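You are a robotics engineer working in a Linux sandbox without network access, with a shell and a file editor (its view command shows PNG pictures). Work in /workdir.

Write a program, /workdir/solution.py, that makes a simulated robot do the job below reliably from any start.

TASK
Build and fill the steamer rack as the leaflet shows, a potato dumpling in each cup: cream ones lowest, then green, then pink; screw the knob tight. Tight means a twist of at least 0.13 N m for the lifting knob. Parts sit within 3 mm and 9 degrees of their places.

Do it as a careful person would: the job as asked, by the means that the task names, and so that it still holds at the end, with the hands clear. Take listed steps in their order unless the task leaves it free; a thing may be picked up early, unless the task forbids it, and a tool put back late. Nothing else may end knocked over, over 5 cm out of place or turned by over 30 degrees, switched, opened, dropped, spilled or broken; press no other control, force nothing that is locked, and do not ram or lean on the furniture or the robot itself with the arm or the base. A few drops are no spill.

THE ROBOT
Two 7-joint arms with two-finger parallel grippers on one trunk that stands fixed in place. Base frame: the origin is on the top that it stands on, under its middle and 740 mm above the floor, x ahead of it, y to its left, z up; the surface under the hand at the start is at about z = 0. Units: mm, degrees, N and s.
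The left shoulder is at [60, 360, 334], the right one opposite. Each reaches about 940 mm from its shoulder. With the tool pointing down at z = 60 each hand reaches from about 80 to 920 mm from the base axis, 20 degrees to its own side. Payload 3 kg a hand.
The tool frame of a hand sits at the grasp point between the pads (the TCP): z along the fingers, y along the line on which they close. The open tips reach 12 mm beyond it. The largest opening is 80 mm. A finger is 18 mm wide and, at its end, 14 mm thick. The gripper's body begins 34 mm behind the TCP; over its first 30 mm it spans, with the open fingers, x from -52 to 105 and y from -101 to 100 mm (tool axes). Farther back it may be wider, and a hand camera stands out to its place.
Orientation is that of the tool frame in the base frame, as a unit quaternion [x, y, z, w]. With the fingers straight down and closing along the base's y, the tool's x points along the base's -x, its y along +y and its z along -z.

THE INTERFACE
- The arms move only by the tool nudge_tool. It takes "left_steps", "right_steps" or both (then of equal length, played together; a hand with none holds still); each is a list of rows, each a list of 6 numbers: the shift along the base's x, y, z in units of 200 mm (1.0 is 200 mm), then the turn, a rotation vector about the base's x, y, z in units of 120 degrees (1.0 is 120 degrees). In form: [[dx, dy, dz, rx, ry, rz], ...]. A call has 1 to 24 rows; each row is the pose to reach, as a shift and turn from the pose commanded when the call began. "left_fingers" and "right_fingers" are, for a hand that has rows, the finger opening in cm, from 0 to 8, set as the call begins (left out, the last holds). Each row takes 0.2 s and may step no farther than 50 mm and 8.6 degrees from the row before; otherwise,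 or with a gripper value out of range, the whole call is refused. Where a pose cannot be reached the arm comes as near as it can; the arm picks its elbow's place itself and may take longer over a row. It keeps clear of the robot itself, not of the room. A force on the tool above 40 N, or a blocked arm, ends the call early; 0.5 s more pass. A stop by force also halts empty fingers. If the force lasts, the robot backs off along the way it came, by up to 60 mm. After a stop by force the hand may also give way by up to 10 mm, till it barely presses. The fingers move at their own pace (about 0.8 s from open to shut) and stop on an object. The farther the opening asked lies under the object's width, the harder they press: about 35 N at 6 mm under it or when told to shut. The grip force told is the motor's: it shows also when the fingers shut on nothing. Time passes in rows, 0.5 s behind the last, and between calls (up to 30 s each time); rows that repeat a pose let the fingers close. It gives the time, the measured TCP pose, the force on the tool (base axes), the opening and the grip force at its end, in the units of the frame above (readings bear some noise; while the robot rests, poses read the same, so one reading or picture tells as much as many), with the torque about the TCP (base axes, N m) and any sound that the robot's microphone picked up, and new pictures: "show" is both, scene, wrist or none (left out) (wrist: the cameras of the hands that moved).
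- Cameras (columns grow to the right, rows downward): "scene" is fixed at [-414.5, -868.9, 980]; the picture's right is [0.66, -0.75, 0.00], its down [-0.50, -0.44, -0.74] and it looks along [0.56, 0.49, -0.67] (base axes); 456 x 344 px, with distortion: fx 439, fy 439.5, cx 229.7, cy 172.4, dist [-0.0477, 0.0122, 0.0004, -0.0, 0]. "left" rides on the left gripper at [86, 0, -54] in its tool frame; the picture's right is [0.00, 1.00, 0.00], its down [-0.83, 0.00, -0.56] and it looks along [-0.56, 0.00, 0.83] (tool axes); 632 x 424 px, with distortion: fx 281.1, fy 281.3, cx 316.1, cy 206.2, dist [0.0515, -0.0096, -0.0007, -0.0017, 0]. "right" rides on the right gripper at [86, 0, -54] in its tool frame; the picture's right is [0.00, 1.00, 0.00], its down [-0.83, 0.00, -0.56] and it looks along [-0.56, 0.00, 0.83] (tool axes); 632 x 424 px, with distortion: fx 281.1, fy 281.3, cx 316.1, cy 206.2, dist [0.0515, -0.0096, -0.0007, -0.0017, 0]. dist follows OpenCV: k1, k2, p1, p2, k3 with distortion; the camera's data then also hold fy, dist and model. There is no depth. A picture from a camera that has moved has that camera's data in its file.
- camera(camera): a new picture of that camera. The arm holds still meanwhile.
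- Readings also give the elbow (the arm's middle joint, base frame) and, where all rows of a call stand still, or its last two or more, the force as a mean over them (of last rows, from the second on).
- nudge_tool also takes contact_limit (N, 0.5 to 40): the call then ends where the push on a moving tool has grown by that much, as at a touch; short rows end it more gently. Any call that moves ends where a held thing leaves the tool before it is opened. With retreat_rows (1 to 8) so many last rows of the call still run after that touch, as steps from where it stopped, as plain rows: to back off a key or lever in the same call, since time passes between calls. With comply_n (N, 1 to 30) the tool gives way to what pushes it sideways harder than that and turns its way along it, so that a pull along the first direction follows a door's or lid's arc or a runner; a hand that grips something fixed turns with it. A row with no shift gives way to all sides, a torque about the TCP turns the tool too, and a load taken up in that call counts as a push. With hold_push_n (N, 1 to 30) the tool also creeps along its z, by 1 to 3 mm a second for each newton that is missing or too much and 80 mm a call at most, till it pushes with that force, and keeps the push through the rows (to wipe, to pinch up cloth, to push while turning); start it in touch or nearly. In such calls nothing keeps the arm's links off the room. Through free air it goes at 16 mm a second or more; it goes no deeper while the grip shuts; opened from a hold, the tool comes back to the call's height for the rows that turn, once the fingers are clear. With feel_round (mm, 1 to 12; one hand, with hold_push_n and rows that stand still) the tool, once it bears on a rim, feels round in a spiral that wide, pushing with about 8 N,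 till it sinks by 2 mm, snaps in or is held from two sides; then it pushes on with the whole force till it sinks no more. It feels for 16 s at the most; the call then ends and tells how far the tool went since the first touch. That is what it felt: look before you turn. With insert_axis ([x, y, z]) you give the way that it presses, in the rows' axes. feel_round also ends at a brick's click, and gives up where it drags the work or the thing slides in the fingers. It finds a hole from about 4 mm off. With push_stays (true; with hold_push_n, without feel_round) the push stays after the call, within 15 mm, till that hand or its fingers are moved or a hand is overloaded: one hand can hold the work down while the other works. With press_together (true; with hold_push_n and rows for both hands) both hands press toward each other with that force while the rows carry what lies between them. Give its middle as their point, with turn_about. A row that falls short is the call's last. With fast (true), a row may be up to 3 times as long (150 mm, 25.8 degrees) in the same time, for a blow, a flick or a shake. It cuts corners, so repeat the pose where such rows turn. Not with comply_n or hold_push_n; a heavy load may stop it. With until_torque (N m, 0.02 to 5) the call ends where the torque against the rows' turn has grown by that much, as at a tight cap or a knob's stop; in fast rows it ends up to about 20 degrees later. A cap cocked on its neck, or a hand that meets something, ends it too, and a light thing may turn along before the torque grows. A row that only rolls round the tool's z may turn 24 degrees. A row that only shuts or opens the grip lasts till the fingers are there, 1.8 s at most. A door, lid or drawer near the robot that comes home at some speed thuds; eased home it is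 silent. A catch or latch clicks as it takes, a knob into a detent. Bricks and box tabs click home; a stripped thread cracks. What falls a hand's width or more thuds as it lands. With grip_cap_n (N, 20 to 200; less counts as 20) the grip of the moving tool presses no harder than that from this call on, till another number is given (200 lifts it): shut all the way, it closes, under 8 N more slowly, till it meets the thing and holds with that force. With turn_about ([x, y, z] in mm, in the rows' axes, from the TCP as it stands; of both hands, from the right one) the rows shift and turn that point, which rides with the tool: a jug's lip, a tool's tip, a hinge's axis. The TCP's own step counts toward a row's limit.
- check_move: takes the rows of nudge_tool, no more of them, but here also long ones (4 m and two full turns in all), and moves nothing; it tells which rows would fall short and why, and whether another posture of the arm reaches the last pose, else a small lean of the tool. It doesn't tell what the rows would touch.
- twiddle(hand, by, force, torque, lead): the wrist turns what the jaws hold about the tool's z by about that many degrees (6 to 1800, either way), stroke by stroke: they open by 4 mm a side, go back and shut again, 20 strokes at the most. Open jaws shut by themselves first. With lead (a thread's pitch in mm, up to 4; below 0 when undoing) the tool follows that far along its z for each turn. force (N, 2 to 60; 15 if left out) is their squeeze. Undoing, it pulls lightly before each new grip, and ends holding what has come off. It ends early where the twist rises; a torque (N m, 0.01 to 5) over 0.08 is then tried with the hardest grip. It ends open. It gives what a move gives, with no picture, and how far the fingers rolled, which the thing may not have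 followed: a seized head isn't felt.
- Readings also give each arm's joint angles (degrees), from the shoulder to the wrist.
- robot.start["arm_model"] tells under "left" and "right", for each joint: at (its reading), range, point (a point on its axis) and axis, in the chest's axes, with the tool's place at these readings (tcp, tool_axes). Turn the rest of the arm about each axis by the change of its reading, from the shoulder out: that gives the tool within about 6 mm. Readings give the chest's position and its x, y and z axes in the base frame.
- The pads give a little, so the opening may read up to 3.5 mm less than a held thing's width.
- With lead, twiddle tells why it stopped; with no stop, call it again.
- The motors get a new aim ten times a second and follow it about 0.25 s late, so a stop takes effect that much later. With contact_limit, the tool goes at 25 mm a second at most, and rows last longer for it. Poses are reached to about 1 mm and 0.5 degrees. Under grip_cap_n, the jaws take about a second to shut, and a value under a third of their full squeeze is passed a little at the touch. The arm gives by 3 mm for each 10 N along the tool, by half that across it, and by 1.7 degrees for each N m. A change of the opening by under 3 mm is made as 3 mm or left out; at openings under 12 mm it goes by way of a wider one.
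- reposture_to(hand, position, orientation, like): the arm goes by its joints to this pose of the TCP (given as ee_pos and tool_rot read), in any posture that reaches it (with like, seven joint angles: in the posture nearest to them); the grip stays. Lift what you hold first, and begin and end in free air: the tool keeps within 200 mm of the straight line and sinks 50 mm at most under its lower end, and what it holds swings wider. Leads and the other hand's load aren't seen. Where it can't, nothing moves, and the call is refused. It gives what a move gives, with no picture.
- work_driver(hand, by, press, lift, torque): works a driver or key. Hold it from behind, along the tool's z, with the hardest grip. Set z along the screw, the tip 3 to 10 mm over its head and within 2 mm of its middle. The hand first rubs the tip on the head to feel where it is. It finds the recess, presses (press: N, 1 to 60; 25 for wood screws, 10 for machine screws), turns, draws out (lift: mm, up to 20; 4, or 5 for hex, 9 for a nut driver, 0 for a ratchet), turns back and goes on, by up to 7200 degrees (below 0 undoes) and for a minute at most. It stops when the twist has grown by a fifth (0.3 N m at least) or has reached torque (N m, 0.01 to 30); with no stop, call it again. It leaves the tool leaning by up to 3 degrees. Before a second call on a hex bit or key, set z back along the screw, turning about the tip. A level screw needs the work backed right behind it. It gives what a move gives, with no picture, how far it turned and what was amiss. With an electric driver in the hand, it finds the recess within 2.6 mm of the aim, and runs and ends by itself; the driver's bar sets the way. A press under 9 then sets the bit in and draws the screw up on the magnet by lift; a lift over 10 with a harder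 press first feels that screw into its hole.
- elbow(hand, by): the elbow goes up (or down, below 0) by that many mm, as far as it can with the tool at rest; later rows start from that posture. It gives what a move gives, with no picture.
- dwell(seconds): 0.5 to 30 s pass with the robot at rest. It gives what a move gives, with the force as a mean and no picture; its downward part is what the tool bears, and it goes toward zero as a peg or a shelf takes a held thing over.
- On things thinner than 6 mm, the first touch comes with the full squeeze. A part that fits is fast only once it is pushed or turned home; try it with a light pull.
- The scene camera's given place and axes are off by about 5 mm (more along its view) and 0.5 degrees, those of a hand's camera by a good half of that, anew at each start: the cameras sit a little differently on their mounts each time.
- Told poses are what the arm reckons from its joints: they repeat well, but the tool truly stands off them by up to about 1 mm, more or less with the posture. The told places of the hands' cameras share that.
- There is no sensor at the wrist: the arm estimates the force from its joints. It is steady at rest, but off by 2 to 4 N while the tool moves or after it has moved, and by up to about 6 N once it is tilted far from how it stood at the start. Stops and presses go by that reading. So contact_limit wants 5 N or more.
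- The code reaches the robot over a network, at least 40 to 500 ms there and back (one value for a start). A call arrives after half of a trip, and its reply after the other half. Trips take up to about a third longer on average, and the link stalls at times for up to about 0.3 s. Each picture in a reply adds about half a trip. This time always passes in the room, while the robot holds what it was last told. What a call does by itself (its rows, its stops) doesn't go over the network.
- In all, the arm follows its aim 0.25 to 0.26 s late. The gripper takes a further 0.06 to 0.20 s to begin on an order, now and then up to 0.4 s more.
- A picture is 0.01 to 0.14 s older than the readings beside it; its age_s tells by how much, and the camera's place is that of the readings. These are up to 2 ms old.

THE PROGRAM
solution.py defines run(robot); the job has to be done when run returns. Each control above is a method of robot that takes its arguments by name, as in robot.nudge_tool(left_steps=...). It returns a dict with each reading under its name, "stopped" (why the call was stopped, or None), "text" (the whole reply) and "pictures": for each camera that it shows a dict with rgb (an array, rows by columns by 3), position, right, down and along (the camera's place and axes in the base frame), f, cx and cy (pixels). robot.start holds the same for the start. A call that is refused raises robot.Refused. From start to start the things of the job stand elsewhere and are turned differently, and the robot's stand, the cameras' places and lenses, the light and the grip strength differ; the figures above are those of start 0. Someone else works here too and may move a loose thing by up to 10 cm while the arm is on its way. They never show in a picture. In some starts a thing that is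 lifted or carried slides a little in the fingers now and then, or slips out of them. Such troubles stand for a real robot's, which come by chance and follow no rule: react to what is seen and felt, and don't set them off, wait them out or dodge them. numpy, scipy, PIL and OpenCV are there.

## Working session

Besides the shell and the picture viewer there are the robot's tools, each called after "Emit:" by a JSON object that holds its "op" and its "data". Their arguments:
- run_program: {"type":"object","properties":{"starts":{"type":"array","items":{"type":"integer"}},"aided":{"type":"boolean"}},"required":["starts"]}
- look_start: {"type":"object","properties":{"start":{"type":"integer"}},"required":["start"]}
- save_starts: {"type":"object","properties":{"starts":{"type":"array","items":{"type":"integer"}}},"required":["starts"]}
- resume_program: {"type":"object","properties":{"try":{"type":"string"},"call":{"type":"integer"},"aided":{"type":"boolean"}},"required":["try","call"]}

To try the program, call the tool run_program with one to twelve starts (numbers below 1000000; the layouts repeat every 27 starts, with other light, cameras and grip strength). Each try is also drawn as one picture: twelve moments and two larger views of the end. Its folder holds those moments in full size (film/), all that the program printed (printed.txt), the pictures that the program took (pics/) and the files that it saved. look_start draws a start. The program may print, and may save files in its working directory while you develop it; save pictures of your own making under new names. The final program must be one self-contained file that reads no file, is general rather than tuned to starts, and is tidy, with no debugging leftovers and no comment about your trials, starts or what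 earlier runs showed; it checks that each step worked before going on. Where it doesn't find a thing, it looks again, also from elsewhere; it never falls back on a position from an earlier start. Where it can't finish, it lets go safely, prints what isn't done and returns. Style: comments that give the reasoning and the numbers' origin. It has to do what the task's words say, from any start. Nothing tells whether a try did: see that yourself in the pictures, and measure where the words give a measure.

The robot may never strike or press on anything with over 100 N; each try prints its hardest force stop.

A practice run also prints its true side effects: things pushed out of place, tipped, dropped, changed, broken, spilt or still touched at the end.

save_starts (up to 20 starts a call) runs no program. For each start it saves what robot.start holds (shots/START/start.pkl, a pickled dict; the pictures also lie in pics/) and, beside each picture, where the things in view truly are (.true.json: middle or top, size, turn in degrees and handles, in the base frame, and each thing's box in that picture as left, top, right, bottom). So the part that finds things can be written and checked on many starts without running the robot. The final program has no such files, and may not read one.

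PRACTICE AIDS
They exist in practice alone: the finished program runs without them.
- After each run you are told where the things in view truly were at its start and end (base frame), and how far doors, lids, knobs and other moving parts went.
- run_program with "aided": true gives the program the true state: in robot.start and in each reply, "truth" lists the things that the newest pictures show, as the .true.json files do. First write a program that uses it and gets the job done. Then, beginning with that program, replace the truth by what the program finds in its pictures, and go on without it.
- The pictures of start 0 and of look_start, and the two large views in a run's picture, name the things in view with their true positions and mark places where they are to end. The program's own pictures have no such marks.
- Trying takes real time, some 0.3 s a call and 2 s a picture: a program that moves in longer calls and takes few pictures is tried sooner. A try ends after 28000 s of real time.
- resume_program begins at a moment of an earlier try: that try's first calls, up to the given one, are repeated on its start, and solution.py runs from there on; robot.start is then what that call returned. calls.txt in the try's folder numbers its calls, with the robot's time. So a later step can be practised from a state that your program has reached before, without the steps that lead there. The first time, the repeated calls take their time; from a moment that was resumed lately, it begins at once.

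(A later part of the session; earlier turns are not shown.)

```bash
cd /workdir && cat src/40_room.py src/50_hand.py src/60_parts.py
```

```text
# ---------------------------------------------------------------- the arm in the room

def finger_boxes(opening):
    """Both fingers as boxes (low and high corner) in the tool's frame: tip, slant, root."""
    boxes = []
    for x, y0, y1, z0, z1 in ((9, 0, 15, -7, 12), (10, 8, 21, -16, -7), (10.5, 11, 27, -36, -16)):
        for side in (1, -1):
            ys = sorted([side * (opening / 2 + y0), side * (opening / 2 + y1)])
            boxes.append([[-x, ys[0], z0], [x, ys[1], z1]])
    return np.array(boxes, float)


def box_corners(low, high):
    return np.where(np.indices((2, 2, 2)).reshape(3, -1).T, high, low)


def prism(outline, y0, y1, step):
    """Points on the mantle of a prism along the tool's y with this outline in x and z."""
    corners = np.array(outline, float)
    rim = np.vstack([np.linspace(a, b, int(np.linalg.norm(b - a) / step) + 1, endpoint=False)
                     for a, b in zip(corners, np.roll(corners, -1, 0))])
    return np.array([[x, y, z] for x, z in rim
                     for y in np.linspace(y0, y1, int((y1 - y0) / step) + 2)])


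# The hand's body in the tool's frame, measured in pictures of it.
HAND_BODY = np.vstack([
    prism([(23, -34), (32, -60), (32, -75), (-32, -75), (-32, -60), (-23, -34)], -101, 101, 7),
    prism([(33, -85), (33, -160), (-33, -160), (-33, -85)], -95, 95, 12),
    prism([(-25, -44), (-25, -84), (-52, -84), (-52, -44)], -16, 16, 7),
    prism([(73, -63), (91.5, -50), (104.5, -69), (86, -82)], -13, 13, 6),
    prism([(31, -84), (73, -66), (80, -76), (31, -94)], -6, 6, 7),
    *[ring(46, z, 36) for z in range(-107, -170, -10)]])


def hand_points(opening):
    fingers = [prism([(low[0], low[2]), (high[0], low[2]), (high[0], high[2]), (low[0], high[2])],
                     low[1], high[1], 6.5) for low, high in finger_boxes(opening)]
    return np.vstack(fingers + [HAND_BODY])


SHOULDER = np.array([60.0, -360.0, 334.0])
LAST_JOINT = np.radians(np.arange(-204, 115, 4.0))


def posture(poses):
    """For each pose: degrees left to the nearest joint limit, the elbow, the wrist, and the
    wrist's axis towards the forearm's side piece.

    The links' lengths and the limits are those of robot.start["arm_model"]. For each angle
    of the last joint the rest follows in closed form; the arm likes its elbow high."""
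    def dot(a, b):
        return (a * b).sum(-1)

    x, y, z = (axes_of(poses)[:, None, :, k] for k in range(3))
    crank = np.sin(LAST_JOINT)[:, None] * y - np.cos(LAST_JOINT)[:, None] * x
    wrist = poses[:, None, :3] - 207 * z - 88 * crank
    span = wrist - SHOULDER
    a, b = 316 * 384 - 82.5 ** 2, 82.5 * (316 + 384)
    with np.errstate(invalid="ignore"):
        q4 = np.arctan2(b, a) + np.arccos((dot(span, span) - 316 ** 2 - 384 ** 2 - 2 * 82.5 ** 2)
                                          / (2 * np.hypot(a, b)))
        along = 316 * np.cos(q4) + 82.5 * np.sin(q4) + 384
        aside = 82.5 * np.cos(q4) - 316 * np.sin(q4) - 82.5
        q6 = (np.arctan2(dot(span, crank), dot(span, z)) % (2 * np.pi)
              - np.arccos(along / np.hypot(dot(span, z), dot(span, crank))))
        forearm = np.cos(q6)[..., None] * z + np.sin(q6)[..., None] * crank
        offset = (span - along[..., None] * forearm) / aside[..., None]
        q2 = np.arccos(np.cos(q4) * forearm[..., 2] - np.sin(q4) * offset[..., 2])
        q5 = np.arccos(np.clip(dot(np.cross(forearm, offset), np.cross(crank, z)), -1, 1))
    q2, q4, q5, q6 = np.degrees([q2, q4, q5, q6])
    slack = np.nan_to_num(np.min([99 - q2, 174 - q4, 164 - q5, q6 + 33, 179 - q6], 0), nan=-90)
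    elbow = np.nan_to_num(wrist - 384 * forearm + 82.5 * offset)
    rows, best = np.arange(len(poses)), (elbow[..., 2] + 40 * np.minimum(slack, 6)).argmax(1)
    # A limit that is only avoided by swinging the elbow far down counts as reached.
    sunk = elbow[..., 2].max(1) - elbow[rows, best, 2]
    spare = np.minimum(slack[rows, best], (110 - sunk) / 10)
    # The last joint's range, as a yaw from the direction in which the arm reaches.
    turn = poses[:, 3] - bearing(poses[:, :3] - SHOULDER)
    return (np.min([spare, turn + 115, 195 - turn], 0), elbow[rows, best], wrist[rows, best],
            np.cross(crank, z)[rows, best])


class Room:
    """What the arm has to miss: upright columns (x, y, radius, top) and the leaning leaflet.
    As nothing overhangs, a pose that is clear can be reached and left straight from above."""

    def __init__(self, columns, leaflet, shunned=()):
        # The bases of both arms, and the foot and the pole of the mast between them.
        robot = [[60, -360, 85, 400], [60, 360, 95, 700], [0, 0, 85, 125], [-10, 0, 30, 900]]
        self.columns = np.array([*robot, *columns], float)
        self.leaflet, self.shunned = leaflet, shunned

    def gap(self, points, enough, own_base=True):
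        """Each point's distance from the nearest obstacle but the table, up to `enough`."""
        gap = np.full(len(points), float(enough))
        low, high = points.min(0) - enough, points.max(0) + enough
        for x, y, radius, top in self.columns[0 if own_base else 1:]:
            if top > low[2] and low[0] - radius < x < high[0] + radius \
                    and low[1] - radius < y < high[1] + radius:
                side, over = np.hypot(points[:, 0] - x, points[:, 1] - y) - radius, points[:, 2] - top
                gap = np.minimum(gap, np.where((side > 0) & (over > 0), np.hypot(side, over),
                                               np.maximum(side, over)))
        if self.leaflet is not None:
            # It leans back by 30 degrees or more and is under 300 mm high.
            middle, back, half = self.leaflet
            behind, along = (points - middle) @ back, (points - middle) @ np.cross(UP, back)
            gap = np.minimum(gap, np.max([0.5 * points[:, 2] - 0.87 * behind, abs(along) - half,
                                          points[:, 2] - 300], 0))
        return gap

    def clearance(self, poses, points, enough=12.0):
        """For each pose, the least gap of these points of the tool's frame and of the forearm;
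        far below zero where the arm does not reach."""
        out = np.full(len(poses), -99.0)
        if not len(poses):
            return out
        spare, elbows, wrists, sides = posture(poses)
        for k in np.flatnonzero(spare > 0.5):
            axes = axes_of(poses[k])
            # Wrist and forearm as balls of 62 mm; the side piece stands out to 130 mm.
            neck = poses[k, :3] - np.outer([190, 230], axes[:, 2])
            forearm = np.linspace(wrists[k], elbows[k], 9)[:5]
            links = np.vstack([neck, forearm, forearm + 35 * sides[k], forearm + 70 * sides[k]])
            # Where the wrist is sideways is less sure than where the hand is, so its gap counts less.
            arm = (self.gap(links, 62 + 4 * enough, own_base=False).min() - 62) / 4
            out[k] = min(arm, links[:, 2].min() - 62,
                         self.gap(points @ axes.T + poses[k, :3], enough).min())
        return out


YAWS = np.arange(-170, 270, 5.0)


def poses_for(point, held, yaws, pitch):
    """The poses at these yaws that bring the tool frame's point `held` to `point`."""
    poses = np.array([pose(point, yaw, pitch) for yaw in yaws])
    poses[:, :3] -= axes_of(poses) @ held
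    return poses


def best_of(poses, room, points, rise, enough=12.0):
    """The pose with the widest margin, and that margin: the lesser of the clearance in mm and
    the degrees that the joints have to spare, there and up to `rise` above it."""
    spare = np.min([posture(lifted(poses, dz))[0] for dz in np.linspace(0, rise, 4)], 0)
    clearance = np.full(len(poses), -99.0)
    clearance[spare > 0] = room.clearance(poses[spare > 0], points, enough)
    margin = np.minimum(clearance, spare)
    # A pose like one that has failed is tried again only where nothing else will do.
    for failed in room.shunned:
        alike = (abs(poses - failed) < [20, 20, 70, 18, 8, 20]).all(1)
        margin[alike] = np.minimum(margin[alike], 2.1 + margin[alike] / 100)
    turn = poses[:, 3] - bearing(poses[:, :3] - SHOULDER)
    best = np.argmax(margin + (clearance + spare) / 8 - abs(turn - 30) / 150)
    return poses[best], margin[best]
# ---------------------------------------------------------------- moving the hand

NO_LOAD = np.zeros((0, 3))
# A pose high above everything, and the joint angles with which the arm stands there at ease.
HOME, HOME_JOINTS = pose([450, -330, 400], 20, -20), [5, -10, 0, 130, 0, 80, 0]


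def steps_along(waypoints, stride):
    """Poses after the first waypoint, at most `stride` mm and 8 degrees apart."""
    steps = []
    for a, b in zip(waypoints, waypoints[1:]):
        count = max(np.linalg.norm((b - a)[:3]) / stride, np.linalg.norm((b - a)[3:]) / 8)
        steps.extend(np.linspace(a, b, int(np.ceil(count)) + 1)[1:])
    return np.array(steps or waypoints[-1:])


def rows_for(start, poses):
    """The poses as rows of nudge_tool."""
    turns = Rotation.from_matrix(axes_of(poses) @ axes_of(start).T).as_rotvec(degrees=True)
    # Past half a revolution the turn goes on, and does not swing round the other way.
    for before, turn in zip(turns, turns[1:]):
        if np.linalg.norm(turn - before) > 180:
            turn *= 1 - 360 / np.linalg.norm(turn)
    return np.hstack([(poses[:, :3] - start[:3]) / 200, turns / 120]).tolist()


class Hand:
    """One of the hands: its moves, its grip and its camera."""

    def __init__(self, robot, side):
        self.robot, self.side = robot, side
        self.pose = np.zeros(6)
        self.note(robot.start)
        # The camera's place and rotation vector in the tool's frame; calibration corrects them.
        picture, to_tool = robot.start["pictures"][side], axes_of(self.pose).T
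        axes = to_tool @ np.column_stack([picture["right"], picture["down"], picture["along"]])
        self.mount = np.r_[to_tool @ (picture["position"] - self.pose[:3]),
                           Rotation.from_matrix(axes).as_rotvec(degrees=True)]

    def note(self, reply):
        """Takes in the readings of a reply."""
        axes = Rotation.from_quat(reply[self.side + "_tool_rot"]).as_matrix()
        self.pose = pose_from(reply[self.side + "_ee_pos"], axes, self.pose[3])
        self.opening, self.grip = reply[self.side + "_width"], reply[self.side + "_grasp_force"]
        self.force = np.array(reply[self.side + "_wrist_force"])
        self.elbow, self.joints = reply[self.side + "_elbow"], reply[self.side + "_joint angles"]
        return reply

    def nudge(self, poses, opening=None, **options):
        """One call through these poses; tells why it was stopped, if it was."""
        rows = {self.side + "_steps": rows_for(self.pose, np.array(poses))}
        if opening is not None:
            rows[self.side + "_fingers"] = float(np.clip(opening / 10, 0, 8))
        reply = self.note(self.robot.nudge_tool(**rows, **options))
        return reply["stopped"] or ("the arm touched something" if "leant" in reply["text"] else None)

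    def follow(self, waypoints, stride=45.0, **options):
        """Goes through the waypoints and comes to rest; tells why it was stopped, if it was."""
        steps = steps_along([self.pose, *waypoints], stride)
        steps = np.vstack([steps, steps[-1], steps[-1]])
        # Twenty rows keep the turn of a call under half a revolution.
        for part in np.array_split(steps, int(np.ceil(len(steps) / 20))):
            stopped = self.nudge(part, **options)
            if stopped:
                return stopped
            if np.linalg.norm((part[-1] - self.pose)[:3]) > 6 or abs(part[-1] - self.pose)[3:].max() > 4:
                return "out of reach"
        return None

    def go(self, *waypoints, **options):
        stopped = self.follow(waypoints, **options)
        if stopped:
            raise Trouble(f"a move was cut short: {stopped}")

    def shift(self, offsets, **options):
        """One call of plain shifts. Turns by tenths of a degree would only wind up the
        friction in the wrist, so fine moves leave them out."""
        return self.nudge([self.pose + np.r_[offset, 0, 0, 0] for offset in offsets], **options)

    def point(self, held):
        """Where this point of the tool's frame is now."""
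        return self.pose[:3] + axes_of(self.pose) @ held

    def centre(self, held, goal, within):
        """Brings a point of the tool's frame to the goal. The joints stick and slip by
        up to a millimetre, so this takes some tries."""
        for _ in range(8):
            miss = goal - self.point(held)
            if np.hypot(*miss[:2]) < within and abs(miss[2]) < 1.0:
                break
            self.shift([0.8 * miss] * 3)

    def feel_down(self, depth, limit=6.0, stride=2.0):
        """Goes slowly down by up to `depth`; tells whether it met something."""
        count = min(int(abs(depth) / stride) + 1, 23)
        stopped = self.shift(np.outer(np.minimum(np.arange(1, count + 2), count), -UP * depth / count),
                             contact_limit=limit)
        if stopped and "force" not in stopped and "held" not in stopped:
            raise Trouble(f"a move was cut short: {stopped}")
        return bool(stopped)

    def steady_grip(self):
        """The grip force once the fingers have settled; a single reading scatters by 0.4 N."""
        self.robot.dwell(seconds=0.5)
        return np.mean([self.note(self.robot.dwell(seconds=0.5))[self.side + "_grasp_force"]
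                        for _ in range(4)])

    def fingers(self, opening):
        self.nudge([self.pose] * 3, opening=opening)

    def look(self):
        picture = self.robot.camera(camera=self.side)["pictures"][self.side]
        return View(picture, self.pose, self.mount, self.opening)

    def in_sight(self, distance):
        """The point of the tool's frame that lies this far ahead of the camera."""
        return self.mount[:3] + distance * turned(self.mount[3:])[:, 2]

    def aimed_at(self, point, distance, yaw, pitch):
        """The pose whose camera has this point in the middle of its picture."""
        return poses_for(point, self.in_sight(distance), [yaw], pitch)[0]

    def reaches(self, waypoints):
        """Whether the arm, as it stands, can follow the waypoints without meeting itself."""
        steps = steps_along([self.pose, *waypoints], 20)
        steps = steps[np.unique(np.linspace(0, len(steps) - 1, 24).round().astype(int))]
        reply = self.robot.check_move(**{self.side + "_steps": rows_for(self.pose, steps)})
        return "fall short" not in reply["text"]

    def raise_elbow(self):
        """The elbow tends to sink sideways, which takes the wrist off the planned way."""
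        if posture(self.pose[None])[1][0, 2] - self.elbow[2] > 7:
            self.note(self.robot.elbow(hand=self.side, by=300))

    def unwind(self, room):
        """The first and third joints can wind up against each other till one meets its limit."""
        if abs(self.joints[2]) > 35:
            self.travel(HOME, room)
            self.note(self.robot.reposture_to(
                hand=self.side, position=HOME[:3].tolist(), like=HOME_JOINTS,
                orientation=Rotation.from_matrix(axes_of(HOME)).as_quat().tolist()))

    def ways_to(self, goal, room, load, margin, spare):
        """Ways to the goal, the lowest first, that keep the hand and its load `margin` clear of
        everything and the joints `spare` degrees off their limits, but for the first stretch
        straight up and the last one straight down."""
        points = np.vstack([hand_points(self.opening), load])

        def is_clear(poses):
            # Above 42 mm they also miss a loose thing that has been moved unseen.
            lowest = poses[:, 2] + (axes_of(poses)[:, 2] @ points.T).min(1)
            clear = (lowest >= 42) & (posture(poses)[0] >= spare)
            clear[clear] = room.clearance(poses[clear], points, margin + 1) >= margin
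            return clear

        def clear_above(q):
            poses = (lifted(q, dz) for dz in range(0, 300, 10))
            return next((above for above in poses if is_clear(above[None])[0]), None)

        def raised(q, z, out):
            return pose(at_height(q, z) + out * heading(bearing(q[:3] - SHOULDER)), *q[3:])

        first, last = clear_above(self.pose), clear_above(goal)
        if first is None or last is None:
            return
        # A bulge keeps the elbow off its limits: outward near the shoulder, inward far from it.
        bulges = [(0, 0, 0)] + [(a * size, size, b * size) for size in (70, -70, 140, -140)
                                for a, b in ((0, 0), (1, 0), (0, 1))]
        for top, outs in product(np.arange(max(first[2], last[2]), 520, 30), bulges):
            way = [first, *(raised(q, top, out)
                            for q, out in zip((first, (first + last) / 2, last), outs)), last]
            steps = steps_along(way, 20)
            if is_clear(steps[::4]).all() and is_clear(steps).all():
                yield way

    def travel(self, goal, room, load=NO_LOAD, onward=0.0):
        """Goes to the goal by a way that also lets it go `onward` straight down from there."""
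        self.raise_elbow()
        for margin, spare in ((15, 5), (10, 3), (6, 0.6), (3, 0.6)):
            for way in islice(self.ways_to(goal, room, load, margin, spare), 6):
                if self.reaches(way + [lifted(goal, -onward)]):
                    for leg in (way, [goal]) if way[-1][2] > goal[2] else (way,):
                        self.go(*leg, stride=28.0 if len(load) else 45.0)
                        self.raise_elbow()
                    return
        raise Trouble("there is no clear way")
# ---------------------------------------------------------------- what is where

# Each kind of thing as columns: radius and height.
SHAPES = {"tray": [(TRAY_R, CUP_TOP), (HUB_R, HUB_TOP)], "lid": [(LID_R, PLATE), (HUB_R, LID_TOP)],
          "tube": [(TUBE_R, TUBE_H)], "knob": [(KNOB_R, KNOB_H)],
          **{colour: [(DUMPLING_R, 22), (17, 26), (11, DUMPLING_H)] for colour in COLOURS}}


class Thing:
    """A loose part: its kind, the middle of its underside and its yaw."""

    def __init__(self, kind, at, yaw=0.0):
        self.kind, self.at, self.yaw = kind, at, yaw

    @property
    def on_tray(self):
        return self.at[2] > BOARD_TOP

    def columns(self):
        return [[*self.at[:2], radius, self.at[2] + top] for radius, top in SHAPES[self.kind]]


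class Rack:
    """The foot and what sits on its post."""

    def __init__(self):
        self.post, self.yaw = None, 0.0
        self.parts = []
        # The top tray: its turn from the post's yaw and which of its cups are filled.
        self.twist, self.filled = 0.0, set()
        self.tight = False

    @property
    def seat(self):
        """The height at which the next part comes to rest."""
        return COLLAR_TOP + sum(SHAPES[kind][-1][1] for kind in self.parts)

    @property
    def floor(self):
        """The height of the top tray's underside."""
        return COLLAR_TOP + STOREY * (self.parts.count("tray") - 1)

    @property
    def colour(self):
        """The colour that belongs on the top tray."""
        return COLOURS[self.parts.count("tray") - 1]

    @property
    def next(self):
        """The kind of thing that the leaflet asks for next; None when all is done."""
        if self.parts[-1:] == ["tube"] and len(self.filled) < 4:
            return self.colour
        return None if self.tight else (STACK + ["twist"])[len(self.parts)]

    @property
    def rims(self):
        """Radius and height of the disc that is the rack's outline from above, and of the
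        next one, which may be on already."""
        rims = {"top": (TRAY_R, self.floor + PLATE) if self.parts else (FOOT_R, FOOT_RIM)}
        return {**rims, "next": (TRAY_R, self.seat + PLATE)} if self.next == "tray" else rims

    def lacks(self, kind):
        """How many things of this kind have yet to go onto the rack."""
        if kind not in COLOURS:
            return STACK.count(kind) - self.parts.count(kind)
        ahead = COLOURS.index(kind) + 1 - self.parts.count("tray")
        return 4 - len(self.filled) if ahead == 0 else 4 * (ahead > 0)

    def stands_well(self, leeway):
        """Whether all four cups can be filled. A cup that points at the shoulder cannot, so
        a face of the post has to; and nearer than 340 mm the elbow is at its end."""
        return (abs(apart(self.post, SHOULDER) - 380) < 40 * leeway
                and abs(wrap(self.yaw - bearing(self.post - SHOULDER), 90)) < 10 * leeway)

    def cups(self):
        return at_height(self.post, self.floor) + CUPS @ spin(self.yaw + self.twist).T

    def move_to(self, post, yaw):
        self.post, self.yaw = post, self.yaw + wrap(yaw - self.yaw, 90)

    def columns(self, rims=True):
        middle = list(self.post[:2])
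        corners = self.post + ring(POST_HALF, 0, 4) @ spin(self.yaw + 45).T
        columns = [middle + [3, POST_TOP], middle + [POST_HALF, POST_SHOULDER + 1],
                   middle + [HUB_R, self.seat], middle + [FOOT_R, FOOT_RIM + 6],
                   *[[*corner[:2], 2.1, POST_SHOULDER + 1] for corner in corners]]
        if self.parts:
            columns.append(middle + [TRAY_R, self.floor + (CUP_TOP if rims else PLATE)])
            for cup in self.cups()[sorted(self.filled)]:
                columns += Thing(COLOURS[0], cup + (PLATE + 1) * UP).columns()
        if "lid" in self.parts:
            columns.append(middle + [LID_R, LID_RIM])
        if "knob" in self.parts:
            columns.append(middle + [KNOB_R, POST_TOP + KNOB_H])
        return columns


class Hold:
    """How a part sits in the hand: the middle of its underside and its axes in the tool's frame."""

    def __init__(self, thing, tcp, tool_axes, at, axes):
        self.thing = thing
        self.at, self.axes = tool_axes.T @ (at - tcp), tool_axes.T @ axes

    @property
    def middle(self):
        return self.at + self.axes[:, 2] * SHAPES[self.thing.kind][-1][1] / 2

    def seen_from(self, view):
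        """The part's place and axes in the room when this picture was taken."""
        return view.tcp + view.tool_axes @ self.at, view.tool_axes @ self.axes

    def carry(self, point, part_yaw, yaw_near):
        """The hand's pose that has the part level at this point and yaw."""
        axes = spin(part_yaw) @ self.axes.T
        return pose_from(point - axes @ self.at, axes, yaw_near)

    def poses(self, point, part_yaws):
        """All such poses, also those that differ by a full turn of the wrist."""
        poses = np.array([self.carry(point, part_yaw, near) for part_yaw in part_yaws
                          for near in (0, 110)])
        return np.unique(poses.round(3), axis=0)

    def points(self):
        rings = [ring(share * radius, z, int(share * radius) + 4) for share in (0.2, 0.6, 1)
                 for radius, top in SHAPES[self.thing.kind] for z in (0, top)]
        return np.vstack(rings) @ self.axes.T + self.at


def name_of(kind):
    return kind + " dumpling" if kind in COLOURS else kind.replace("twist", "knob's tightening")
```

```bash
cd /workdir && sed -n 1,420p src/70_job.py
```

```text
# ---------------------------------------------------------------- the job

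# For each part: the opening to come down with, the widths that tell a good grip, and grips as
# pitch, height of the TCP and how far it stays short of the part's axis. The heights put the
# pads' lower corners just above the plate, or as low as the hand's body allows.
GRIPS = {"tray": (34, (22, 27), [(-45, 22.0, 3.0)]),
         "tube": (40, (19, 25), [(-45, 22.0, 4.0), (-38, 23.0, 5.0), (-55, 24.0, 5.5)]),
         "lid": (40, (22, 27), [(-35, 19.5, 0.0), (-25, 19.0, -2.0)]),
         "knob": (52, (29, 38), [(0, 21.0, 0.0)])}
# Grips that are no good at the post, but serve to bring a part out of a tight corner.
SPARE_GRIPS = {"tray": [(-35, 21.5, 2.0), (0, 26.5, 0.0)],
               "tube": [(0, 20.0, 0.0), (-22, 21.0, 0.0), (20, 21.0, 0.0)],
               "lid": [(0, 16.5, 0.0), (15, 18.5, 0.0)], "knob": [(12, 22.0, 0.0), (24, 23.0, 0.0)]}
DUMPLING_PITCHES = (-50, -45, -40, -35, -25, -15, 14, 22)
# A dumpling is 38 to 40 mm wide and pushes back with 0.8 N for each mm; 7 N dent it. Fingers
# that close on it overshoot, so they are set in free air and slid down over its round sides.
# The widest opening that presses with twice its weight is the one to carry it with.
DUMPLING_GRIPS, DUMPLING_OPEN, DUMPLING_SQUEEZE = (37, 36, 35), 46, 0.75
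# A dumpling has to sit within 3 mm; its place is measured to about half of one.
WELL_PLACED = 2.2
# From this height of the TCP, all that hangs from the hand passes over the post.
OVER_POST = 225.0
# The twist asked for, call by call: well over the 0.13 N m, as the arm only estimates it.
# The filled rack stands that by its weight; should it turn along, less is asked.
TWISTS, LAST_TWIST = (0.3, 0.3, 0.3, 0.25, 0.2), 0.35
# Sweeps over the table, as x, yaw and pitch; the later ones look behind what hid a thing.
SWEEPS = ((390, 0, -38), (440, 15, -25), (300, -25, -45))


def dumpling_in_hand(pitch):
    """A dumpling's middle in the tool's frame: near the pads' lowest corner, since the
    fingers have to stay above the cup's rim."""
    return np.array([np.clip(pitch / 6, -4.5, 4.5), 0, 7.5])


def finger_depth(pitch):
    """How far the fingers reach below the TCP."""
    return 12 * np.cos(np.radians(pitch)) + 9 * abs(np.sin(np.radians(pitch)))


class Job:
    def __init__(self, robot):
        self.robot = robot
        self.hand, self.left = Hand(robot, "right"), Hand(robot, "left")
        self.table = self.leaflet = None
        self.things, self.board = [], []
        self.rack = Rack()
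        # The held part, the pose in which it was taken, and whether it is round the post.
        self.hold, self.taken_at, self.threaded = None, None, False
        # The opening with which the fingers came down, and for which there is room.
        self.wide = self.hand.opening
        self.goal, self.shunned = None, []
        self.troubles, self.retakes, self.rack_in_doubt = 0, 0, False

    def room(self, without=(), growth=0.0, rims=True):
        """The obstacles as they are, or as they will be once the rack has grown by so much.
        The cups' rims are left out for poses that are laid out just above them."""
        rack = self.rack
        columns = [c for thing in self.things if thing not in without for c in thing.columns()]
        if rack.post is not None:
            columns += rack.columns(rims)
            if growth:
                columns.append([*rack.post[:2], TRAY_R, rack.seat + growth])
            if self.rack_in_doubt:
                # Someone may have moved it by 100 mm.
                columns.append([*rack.post[:2], TRAY_R + 100, POST_TOP])
        return Room(columns + self.board, self.leaflet, self.shunned)

    def travel(self, goal, onward=0.0):
        self.goal = lifted(goal, -onward)
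        self.hand.travel(goal, self.room(), self.hold.points() if self.hold else NO_LOAD, onward)

    def loose(self, kind):
        found = [thing for thing in self.things if thing.kind == kind]
        if not found:
            raise Trouble(f"no loose {name_of(kind)} is in sight")
        return found

    def unseen(self, kind):
        return self.rack.lacks(kind) - sum(thing.kind == kind for thing in self.things)

    def open_to(self, opening):
        self.wide = opening
        if abs(self.hand.opening - opening) > 3:
            self.hand.fingers(opening)

    def let_go(self):
        self.open_to(self.wide)
        self.hold, self.threaded = None, False

    # ------------------------------------------------------------ looking

    def survey(self):
        """Looks over the table from above the post's and the leaflet's reach."""
        hand, views = self.hand, []
        x, yaw, pitch = SWEEPS[max(self.troubles - 1, 0) % len(SWEEPS)]
        if hand.pose[2] < 250 and self.rack.post is None:
            hand.go(lifted(hand.pose, 250 - hand.pose[2]))
        for y in [-430, -130, 170] if hand.pose[1] < -130 else [170, -130, -430]:
            self.travel(hand.aimed_at([x, y, 0], 425, yaw, pitch))
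            views.append(hand.look())
        if self.table is None:
            self.table = table_tint(views[1])
        self.take_stock(views)
        return views

    def take_stock(self, views):
        table, rack = self.table, self.rack
        self.leaflet = find_leaflet(views, table) or self.leaflet
        discs = {"tray": (TRAY_R, PLATE), "lid": (LID_R, PLATE), "foot": (FOOT_R, FOOT_RIM)}
        seen = []
        for view in views:
            found = find_discs(view, table, discs)
            found += [("tube", at) for at in find_tubes(view, *below_camera(view, TUBE_H))]
            found += [("knob", at) for at in find_knobs(view, table)]
            found = [Thing(kind, at_height(at, 0)) for kind, at in found]
            found += [Thing(*dumpling) for dumpling in find_dumplings(view, table)]
            seen += [(view.eye, thing) for thing in found]
        # Of several sightings of one thing, the steepest is the truest.
        seen.sort(key=lambda sighting: apart(sighting[0], sighting[1].at))
        if not rack.parts:
            rack.post = next((thing.at for _, thing in seen if thing.kind == "foot"), rack.post)
        if rack.post is None:
            raise Trouble("the foot is not in sight")
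        # What seems to lie behind the leaflet or the rack is printed or sits on them.
        paper, steel = Room([], self.leaflet), Room(rack.columns()[2:], None)
        known, self.things = self.things, []
        for eye, thing in seen:
            sight = np.linspace(thing.at + 15 * UP, eye, 40)
            if (thing.kind != "foot" and paper.gap(thing.at[None], 1)[0] > 0
                    and steel.gap(sight, 1).min() > -3 and apart(thing.at, rack.post) > FOOT_R
                    and all(apart(thing.at, other.at) > 20 for other in self.things)):
                self.things.append(thing)
        # Where too few of a kind are seen, the hidden ones are taken to be where they were.
        self.things += [thing for thing in known if self.unseen(thing.kind) > 0
                        and all(apart(thing.at, other.at) > 20 for other in self.things)]
        self.board += [[*thing.at[:2], 52, BOARD_TOP] for thing in self.things
                       if thing.at[2] > 0 and all(apart(thing.at, c) > 20 for c in self.board)]

    def calibrate(self):
        """The camera sits some millimetres off its told place; the post allows half of one."""
        hand, views, fits = self.hand, [], []
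        tray = max(self.loose("tray"), key=lambda thing: thing.at[0])
        for yaw, pitch in ((-10, -34), (60, -10), (125, -34)):
            self.travel(hand.aimed_at(tray.at, 190, yaw, pitch))
            views.append(hand.look())
            fits.append(fit_tray(views[-1], tray.at, np.eye(3), 36))
            if fits[-1] is None:
                raise Trouble("the tray's perforations were not found")
        mount, slack = calibrate(views, fits, hand.mount)
        if slack > 0.6:
            raise Trouble("the views of the tray do not agree")
        hand.mount = mount

    def eye_at(self, point, pitch, distance=0.0):
        """The best pose with the camera at this point, or aimed at it from a distance."""
        return best_of(poses_for(point, self.hand.in_sight(distance), YAWS, pitch), self.room(),
                       hand_points(self.hand.opening), 0, 20)[0]

    def find_post(self):
        """Measures the post's top from three sides; from straight above it hardly shows."""
        hand, rack = self.hand, self.rack
        for _ in range(2):
            middle = self.eye_at(at_height(rack.post, max(272, rack.seat + 116)), -25)
            views = []
            for way in (-100, 0, 100):
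                self.travel(middle + np.r_[27 * heading(middle[3] + way), 0, 0, 0])
                views.append(hand.look())
            post = fit_post(views, rack.post, rack.seat)
            if post and apart(post[0], rack.post) < 4:
                say('   post', post[0] - rack.post, wrap(post[1] - rack.yaw, 90))
                return rack.move_to(*post)
            say('   POST?', post)
            rack.post = self.find_rack(self.look_down_on_rack())
        # Little of it shows above the last tube. The rim will do till the stud is seen in a hole.
        if not rack.parts:
            raise Trouble("the post was not found")

    def find_rack(self, view):
        """The middle of the rack's uppermost rim, in a view from above it."""
        found = [at for _, at in find_discs(view, self.table, self.rack.rims, 0.45)
                 if apart(at, self.rack.post) < 130]
        if not found:
            raise Trouble("the rack is not where it was")
        return at_height(found[0], 0)

    def look_down_on_rack(self):
        """A view from straight above the rack, which is followed if it has been moved."""
        rack = self.rack
        for _ in range(3):
            self.travel(self.eye_at(at_height(rack.post, 400), -32))
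            view = self.hand.look()
            middle = self.find_rack(view)
            if apart(middle, rack.post) < 6:
                return view
            rack.post = middle
        raise Trouble("the rack does not keep still")

    # ------------------------------------------------------------ the foot

    def stand_rack(self):
        """Takes the rack by the top of its post to a free spot where it stands well."""
        hand, rack = self.hand, self.rack
        others = Room([c for thing in self.things for c in thing.columns()] + self.board, self.leaflet)
        spots = [at_height(SHOULDER, 0) + out * heading(way)
                 for out in range(345, 410, 10) for way in range(5, 50, 3)]

        def blocked(spot):
            return others.gap(np.linspace(rack.post, spot, 12)[1:], 150).min() < FOOT_R + 4

        def merit(spot):
            free = min(others.gap(spot[None], 150)[0] - TRAY_R, 45)
            return (free + 3 * min(free - 8, 0) - 30 * blocked(spot) - apart(spot, rack.post) / 5
                    - abs(apart(spot, SHOULDER) - 370) / 4)

        spot = max(spots, key=merit)
        turn = wrap(bearing(spot - SHOULDER) - rack.yaw, 90)
        height = max(POST_SHOULDER - 6, rack.seat + 13)
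        # Near the shoulder only a leaning hand leaves the elbow enough room.
        for pitch in (0, -25, -45):
            grip, margin = best_of(poses_for(at_height(rack.post, height), TCP,
                                             rack.yaw + np.arange(-270, 271, 90), pitch),
                                   self.room(), HAND_BODY, 60, 8)
            if margin > 4:
                break
        say('   stand', rack.post, spot, turn, merit(spot), grip, margin)
        self.open_to(40)
        self.travel(lifted(grip, OVER_POST - height), OVER_POST - height)
        if apart(self.find_rack(hand.look()), rack.post) > 6:
            raise Trouble("the rack has been moved")
        hand.go(grip, stride=10, contact_limit=10)
        hand.fingers(0)
        if not 8 < hand.opening < 12:
            raise Trouble("the fingers missed the post")
        # The arm gives by 3 to 5 mm under the rack's weight.
        over = 40 * blocked(spot)
        there = pose(at_height(spot, height + 10), grip[3] + turn, pitch)
        hand.go(lifted(hand.pose, 10), stride=3)
        hand.go(lifted(hand.pose, over), lifted(there, over), there, stride=8)
        rack.move_to(spot, rack.yaw + turn)
        hand.shift(np.outer([2, 4, 6, 8, 10, 10], -UP))
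        self.let_go()
        self.find_post()

    # ------------------------------------------------------------ taking

    def plan_part(self, thing, grips, room=None):
        """The best of these grips on a part, and its margin."""
        plans = []
        for rank, (pitch, height, short) in enumerate(grips):
            # The pads' corners fit only into the gaps between a tray's cups.
            yaws = thing.yaw + np.arange(-270, 361, 90) if thing.kind == "tray" else YAWS
            held = axes_of(pose(UP, 0, pitch)).T @ [-short, 0, -height]
            grip, margin = best_of(poses_for(thing.at, held, yaws, pitch), room or self.room([thing]),
                                   hand_points(GRIPS[thing.kind][0]), 50)
            plans.append((margin > 2, min(margin, 8) - rank, grip, margin))
        return max(plans, key=lambda plan: plan[:2])[2:]

    def measure(self, view, thing):
        """Corrects a loose thing's place from a close look."""
        found = []
        if thing.kind == "tray":
            fit = fit_tray(view, thing.at, np.eye(3))
            found = [(fit.origin, fit.yaw)] if fit else []
        elif thing.kind == "lid":
            hole = fit_hole(view, thing.at + LID_TOP * UP)
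            found = [hole] if hole else []
        elif thing.kind == "tube":
            top = fit_tube(view, thing.at + TUBE_H * UP)
            found = [] if top is None else [(top, 0.0)]
        elif thing.kind == "knob":
            neck = fit_neck(view, thing.at)
            found = [] if neck is None else [(neck, 0.0)]
        else:
            seen = find_dumplings(view, self.table, thing.at[2])
            found = [(at, 0.0) for colour, at in seen if colour == thing.kind]
            # A neighbour that has been moved may be in the fingers' way.
            self.things += [Thing(colour, at) for colour, at in seen if 30 < apart(at, thing.at) < 75
                            and all(apart(at, other.at) > 14 for other in self.things)
                            and apart(at, self.rack.post) > TRAY_R]
        found = sorted(found, key=lambda place: apart(place[0], thing.at))
        if not found or apart(found[0][0], thing.at) > 30:
            self.things.remove(thing)
            raise Trouble(f"the {name_of(thing.kind)} is not where it was")
        say('   seen', thing.kind, found[0][0], found[0][0] - thing.at, found[0][1])
        thing.at, thing.yaw = at_height(found[0][0], thing.at[2]), found[0][1]

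    def hover(self, thing, plan):
        """Stands over the grip that `plan` chooses until a close look agrees with what was
        known of the thing; returns that grip."""
        name = name_of(thing.kind)
        self.open_to(DUMPLING_OPEN if thing.kind in COLOURS else GRIPS[thing.kind][0])
        for _ in range(4):
            grip, margin = plan()
            if margin < 1:
                raise Trouble(f"there is no room to take the {name}")
            self.travel(lifted(grip, 32), 32)
            at, yaw, known = thing.at, thing.yaw, len(self.things)
            self.measure(self.hand.look(), thing)
            turn = wrap(thing.yaw - yaw, 90) if thing.kind == "tray" else 0.0
            if apart(thing.at, at) < 5 and abs(turn) < 4 and len(self.things) == known:
                return pose(thing.at + spin(turn) @ (grip[:3] - at), grip[3] + turn, grip[4])
        raise Trouble(f"the {name} does not keep still")

    def take(self, thing, grip):
        """Takes a thing from above this grip and lifts it a little."""
        hand = self.hand
        if thing.kind in COLOURS:
            self.wedge(grip)
        else:
            self.pinch(grip, thing.kind)
        say('   grip', grip, hand.pose[:3] - grip[:3], hand.opening, hand.grip)
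        self.things.remove(thing)
        self.hold = Hold(thing, hand.pose[:3], axes_of(hand.pose), thing.at, spin(thing.yaw))
        self.taken_at = hand.pose
        hand.go(lifted(hand.pose, 35), stride=10)
        self.check_hold(hand.look())

    def line_up(self, grip):
        """Comes down till the fingertips are just above the thing, and evenly on its two sides."""
        self.hand.go(lifted(grip, 16), stride=5, contact_limit=10)
        self.hand.centre(TCP, grip[:3] + 16 * UP, 0.6)

    def pinch(self, grip, kind):
        hand, (narrowest, widest) = self.hand, GRIPS[kind][1]
        self.line_up(grip)
        if hand.feel_down(hand.pose[2] - grip[2], 8) and hand.pose[2] > grip[2] + 3:
            raise Trouble(f"the fingers met something beside the {kind}")
        hand.fingers(0)
        if not narrowest < hand.opening < widest:
            raise Trouble(f"the fingers missed the {kind}")

    def wedge(self, grip):
        """Slides the fingers over a dumpling, slowly, since a jolt sets off the gripper's squeeze."""
        hand = self.hand
        for opening in DUMPLING_GRIPS:
            hand.fingers(opening)
            self.line_up(grip)
            # The rubbing reads as a push of 10 N, and now and then of enough to end the call.
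            for _ in range(3):
                if not hand.feel_down(hand.pose[2] - grip[2], 20, 0.7) or hand.pose[2] < grip[2] + 1:
                    break
            else:
                raise Trouble("the fingers met something beside the dumpling")
            if hand.steady_grip() > DUMPLING_SQUEEZE:
                return
            say('   loose', opening, hand.opening, hand.grip)
            hand.fingers(DUMPLING_OPEN)
            hand.go(lifted(grip, 18), stride=6)
        raise Trouble("the fingers do not press on the dumpling")

    def take_part(self, kind):
        """Takes the part of this kind that the growing rack would be most in the way of."""
        grips = GRIPS[kind][2]

        def rank(thing):
            now, later = (self.plan_part(thing, grips, self.room([thing], growth))[1]
                          for growth in (0, 2 * STOREY))
            return min(now, 3), -later - apart(thing.at, self.rack.post) / 50

        thing = max(self.loose(kind), key=rank)
        if self.plan_part(thing, grips)[1] <= 2:
            self.move_aside(thing)
        self.take(thing, self.hover(thing, lambda: self.plan_part(thing, grips)))

    def make_room(self):
        """Moves the tubes that the next storey would shut in, and a lid or knob that could
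        not be taken from beside the full rack."""
        for thing in [thing for thing in self.things if thing.kind in ("tube", "lid", "knob")]:
            grips = GRIPS[thing.kind][2]
            spare = grips + SPARE_GRIPS[thing.kind]
            if thing.kind == "tube":
                shut_in = self.plan_part(thing, spare, self.room([thing], STOREY))[1] <= 2
            else:
                full = self.room(self.things, LID_RIM - self.rack.seat)
                shut_in = self.plan_part(thing, grips, full)[1] <= 4
            if shut_in and self.plan_part(thing, spare)[1] > 2:
                self.move_aside(thing)

    def move_aside(self, thing):
        """Brings a part to where the hand has room all round it."""
        grips = GRIPS[thing.kind][2] + SPARE_GRIPS[thing.kind]
        self.take(thing, self.hover(thing, lambda: self.plan_part(thing, grips)))
        hold, room = self.hold, self.room(growth=LID_RIM - self.rack.seat)
        spots = np.array([at_height(SHOULDER, 0) + out * heading(way)
                          for out in range(380, 600, 30) for way in range(-20, 80, 5)])
        radius = SHAPES[thing.kind][0][0]
        gaps = room.gap(spots + UP, radius + 120) - radius
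        for k in np.argsort(abs(np.linalg.norm(spots - SHOULDER, axis=1) - 560) / 5 - gaps)[:12]:
            place, margin = best_of(hold.poses(spots[k], np.arange(0, 360, 15.0)), room,
                                    hand_points(self.wide), 50)
            if gaps[k] > 8 and margin > 2:
                say('   aside', spots[k], gaps[k], place, margin)
                return self.put_down(place)
        raise Trouble(f"there is no room to set the {thing.kind} down")

    def put_down(self, place):
        hand, hold = self.hand, self.hold
        self.travel(lifted(place, 20), 20)
        hand.feel_down(19.5)
        hold.thing.at = at_height(hand.point(hold.at), (place[:3] + axes_of(place) @ hold.at)[2])
        hold.thing.yaw = bearing((axes_of(hand.pose) @ hold.axes)[:, 0])
        self.things.append(hold.thing)
        self.let_go()

    def still_holds(self):
        """A dumpling is too soft to be felt; its colour has to show between the pads."""
        kind = self.hold.thing.kind
        if kind not in COLOURS:
            return self.hand.opening > 15
        view = self.hand.look()
        return colour_shows(view, view.tints(self.table), self.hand.point(self.hold.middle), kind)

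    def check_hold(self, view):
        """Measures how the held thing sits in the fingers."""
        thing = self.hold.thing
        at, axes = expected = self.hold.seen_from(view)
        if thing.kind == "tray":
            fit = fit_tray(view, at, axes)
            at, axes = (fit.origin, fit.axes) if fit else (None, None)
```

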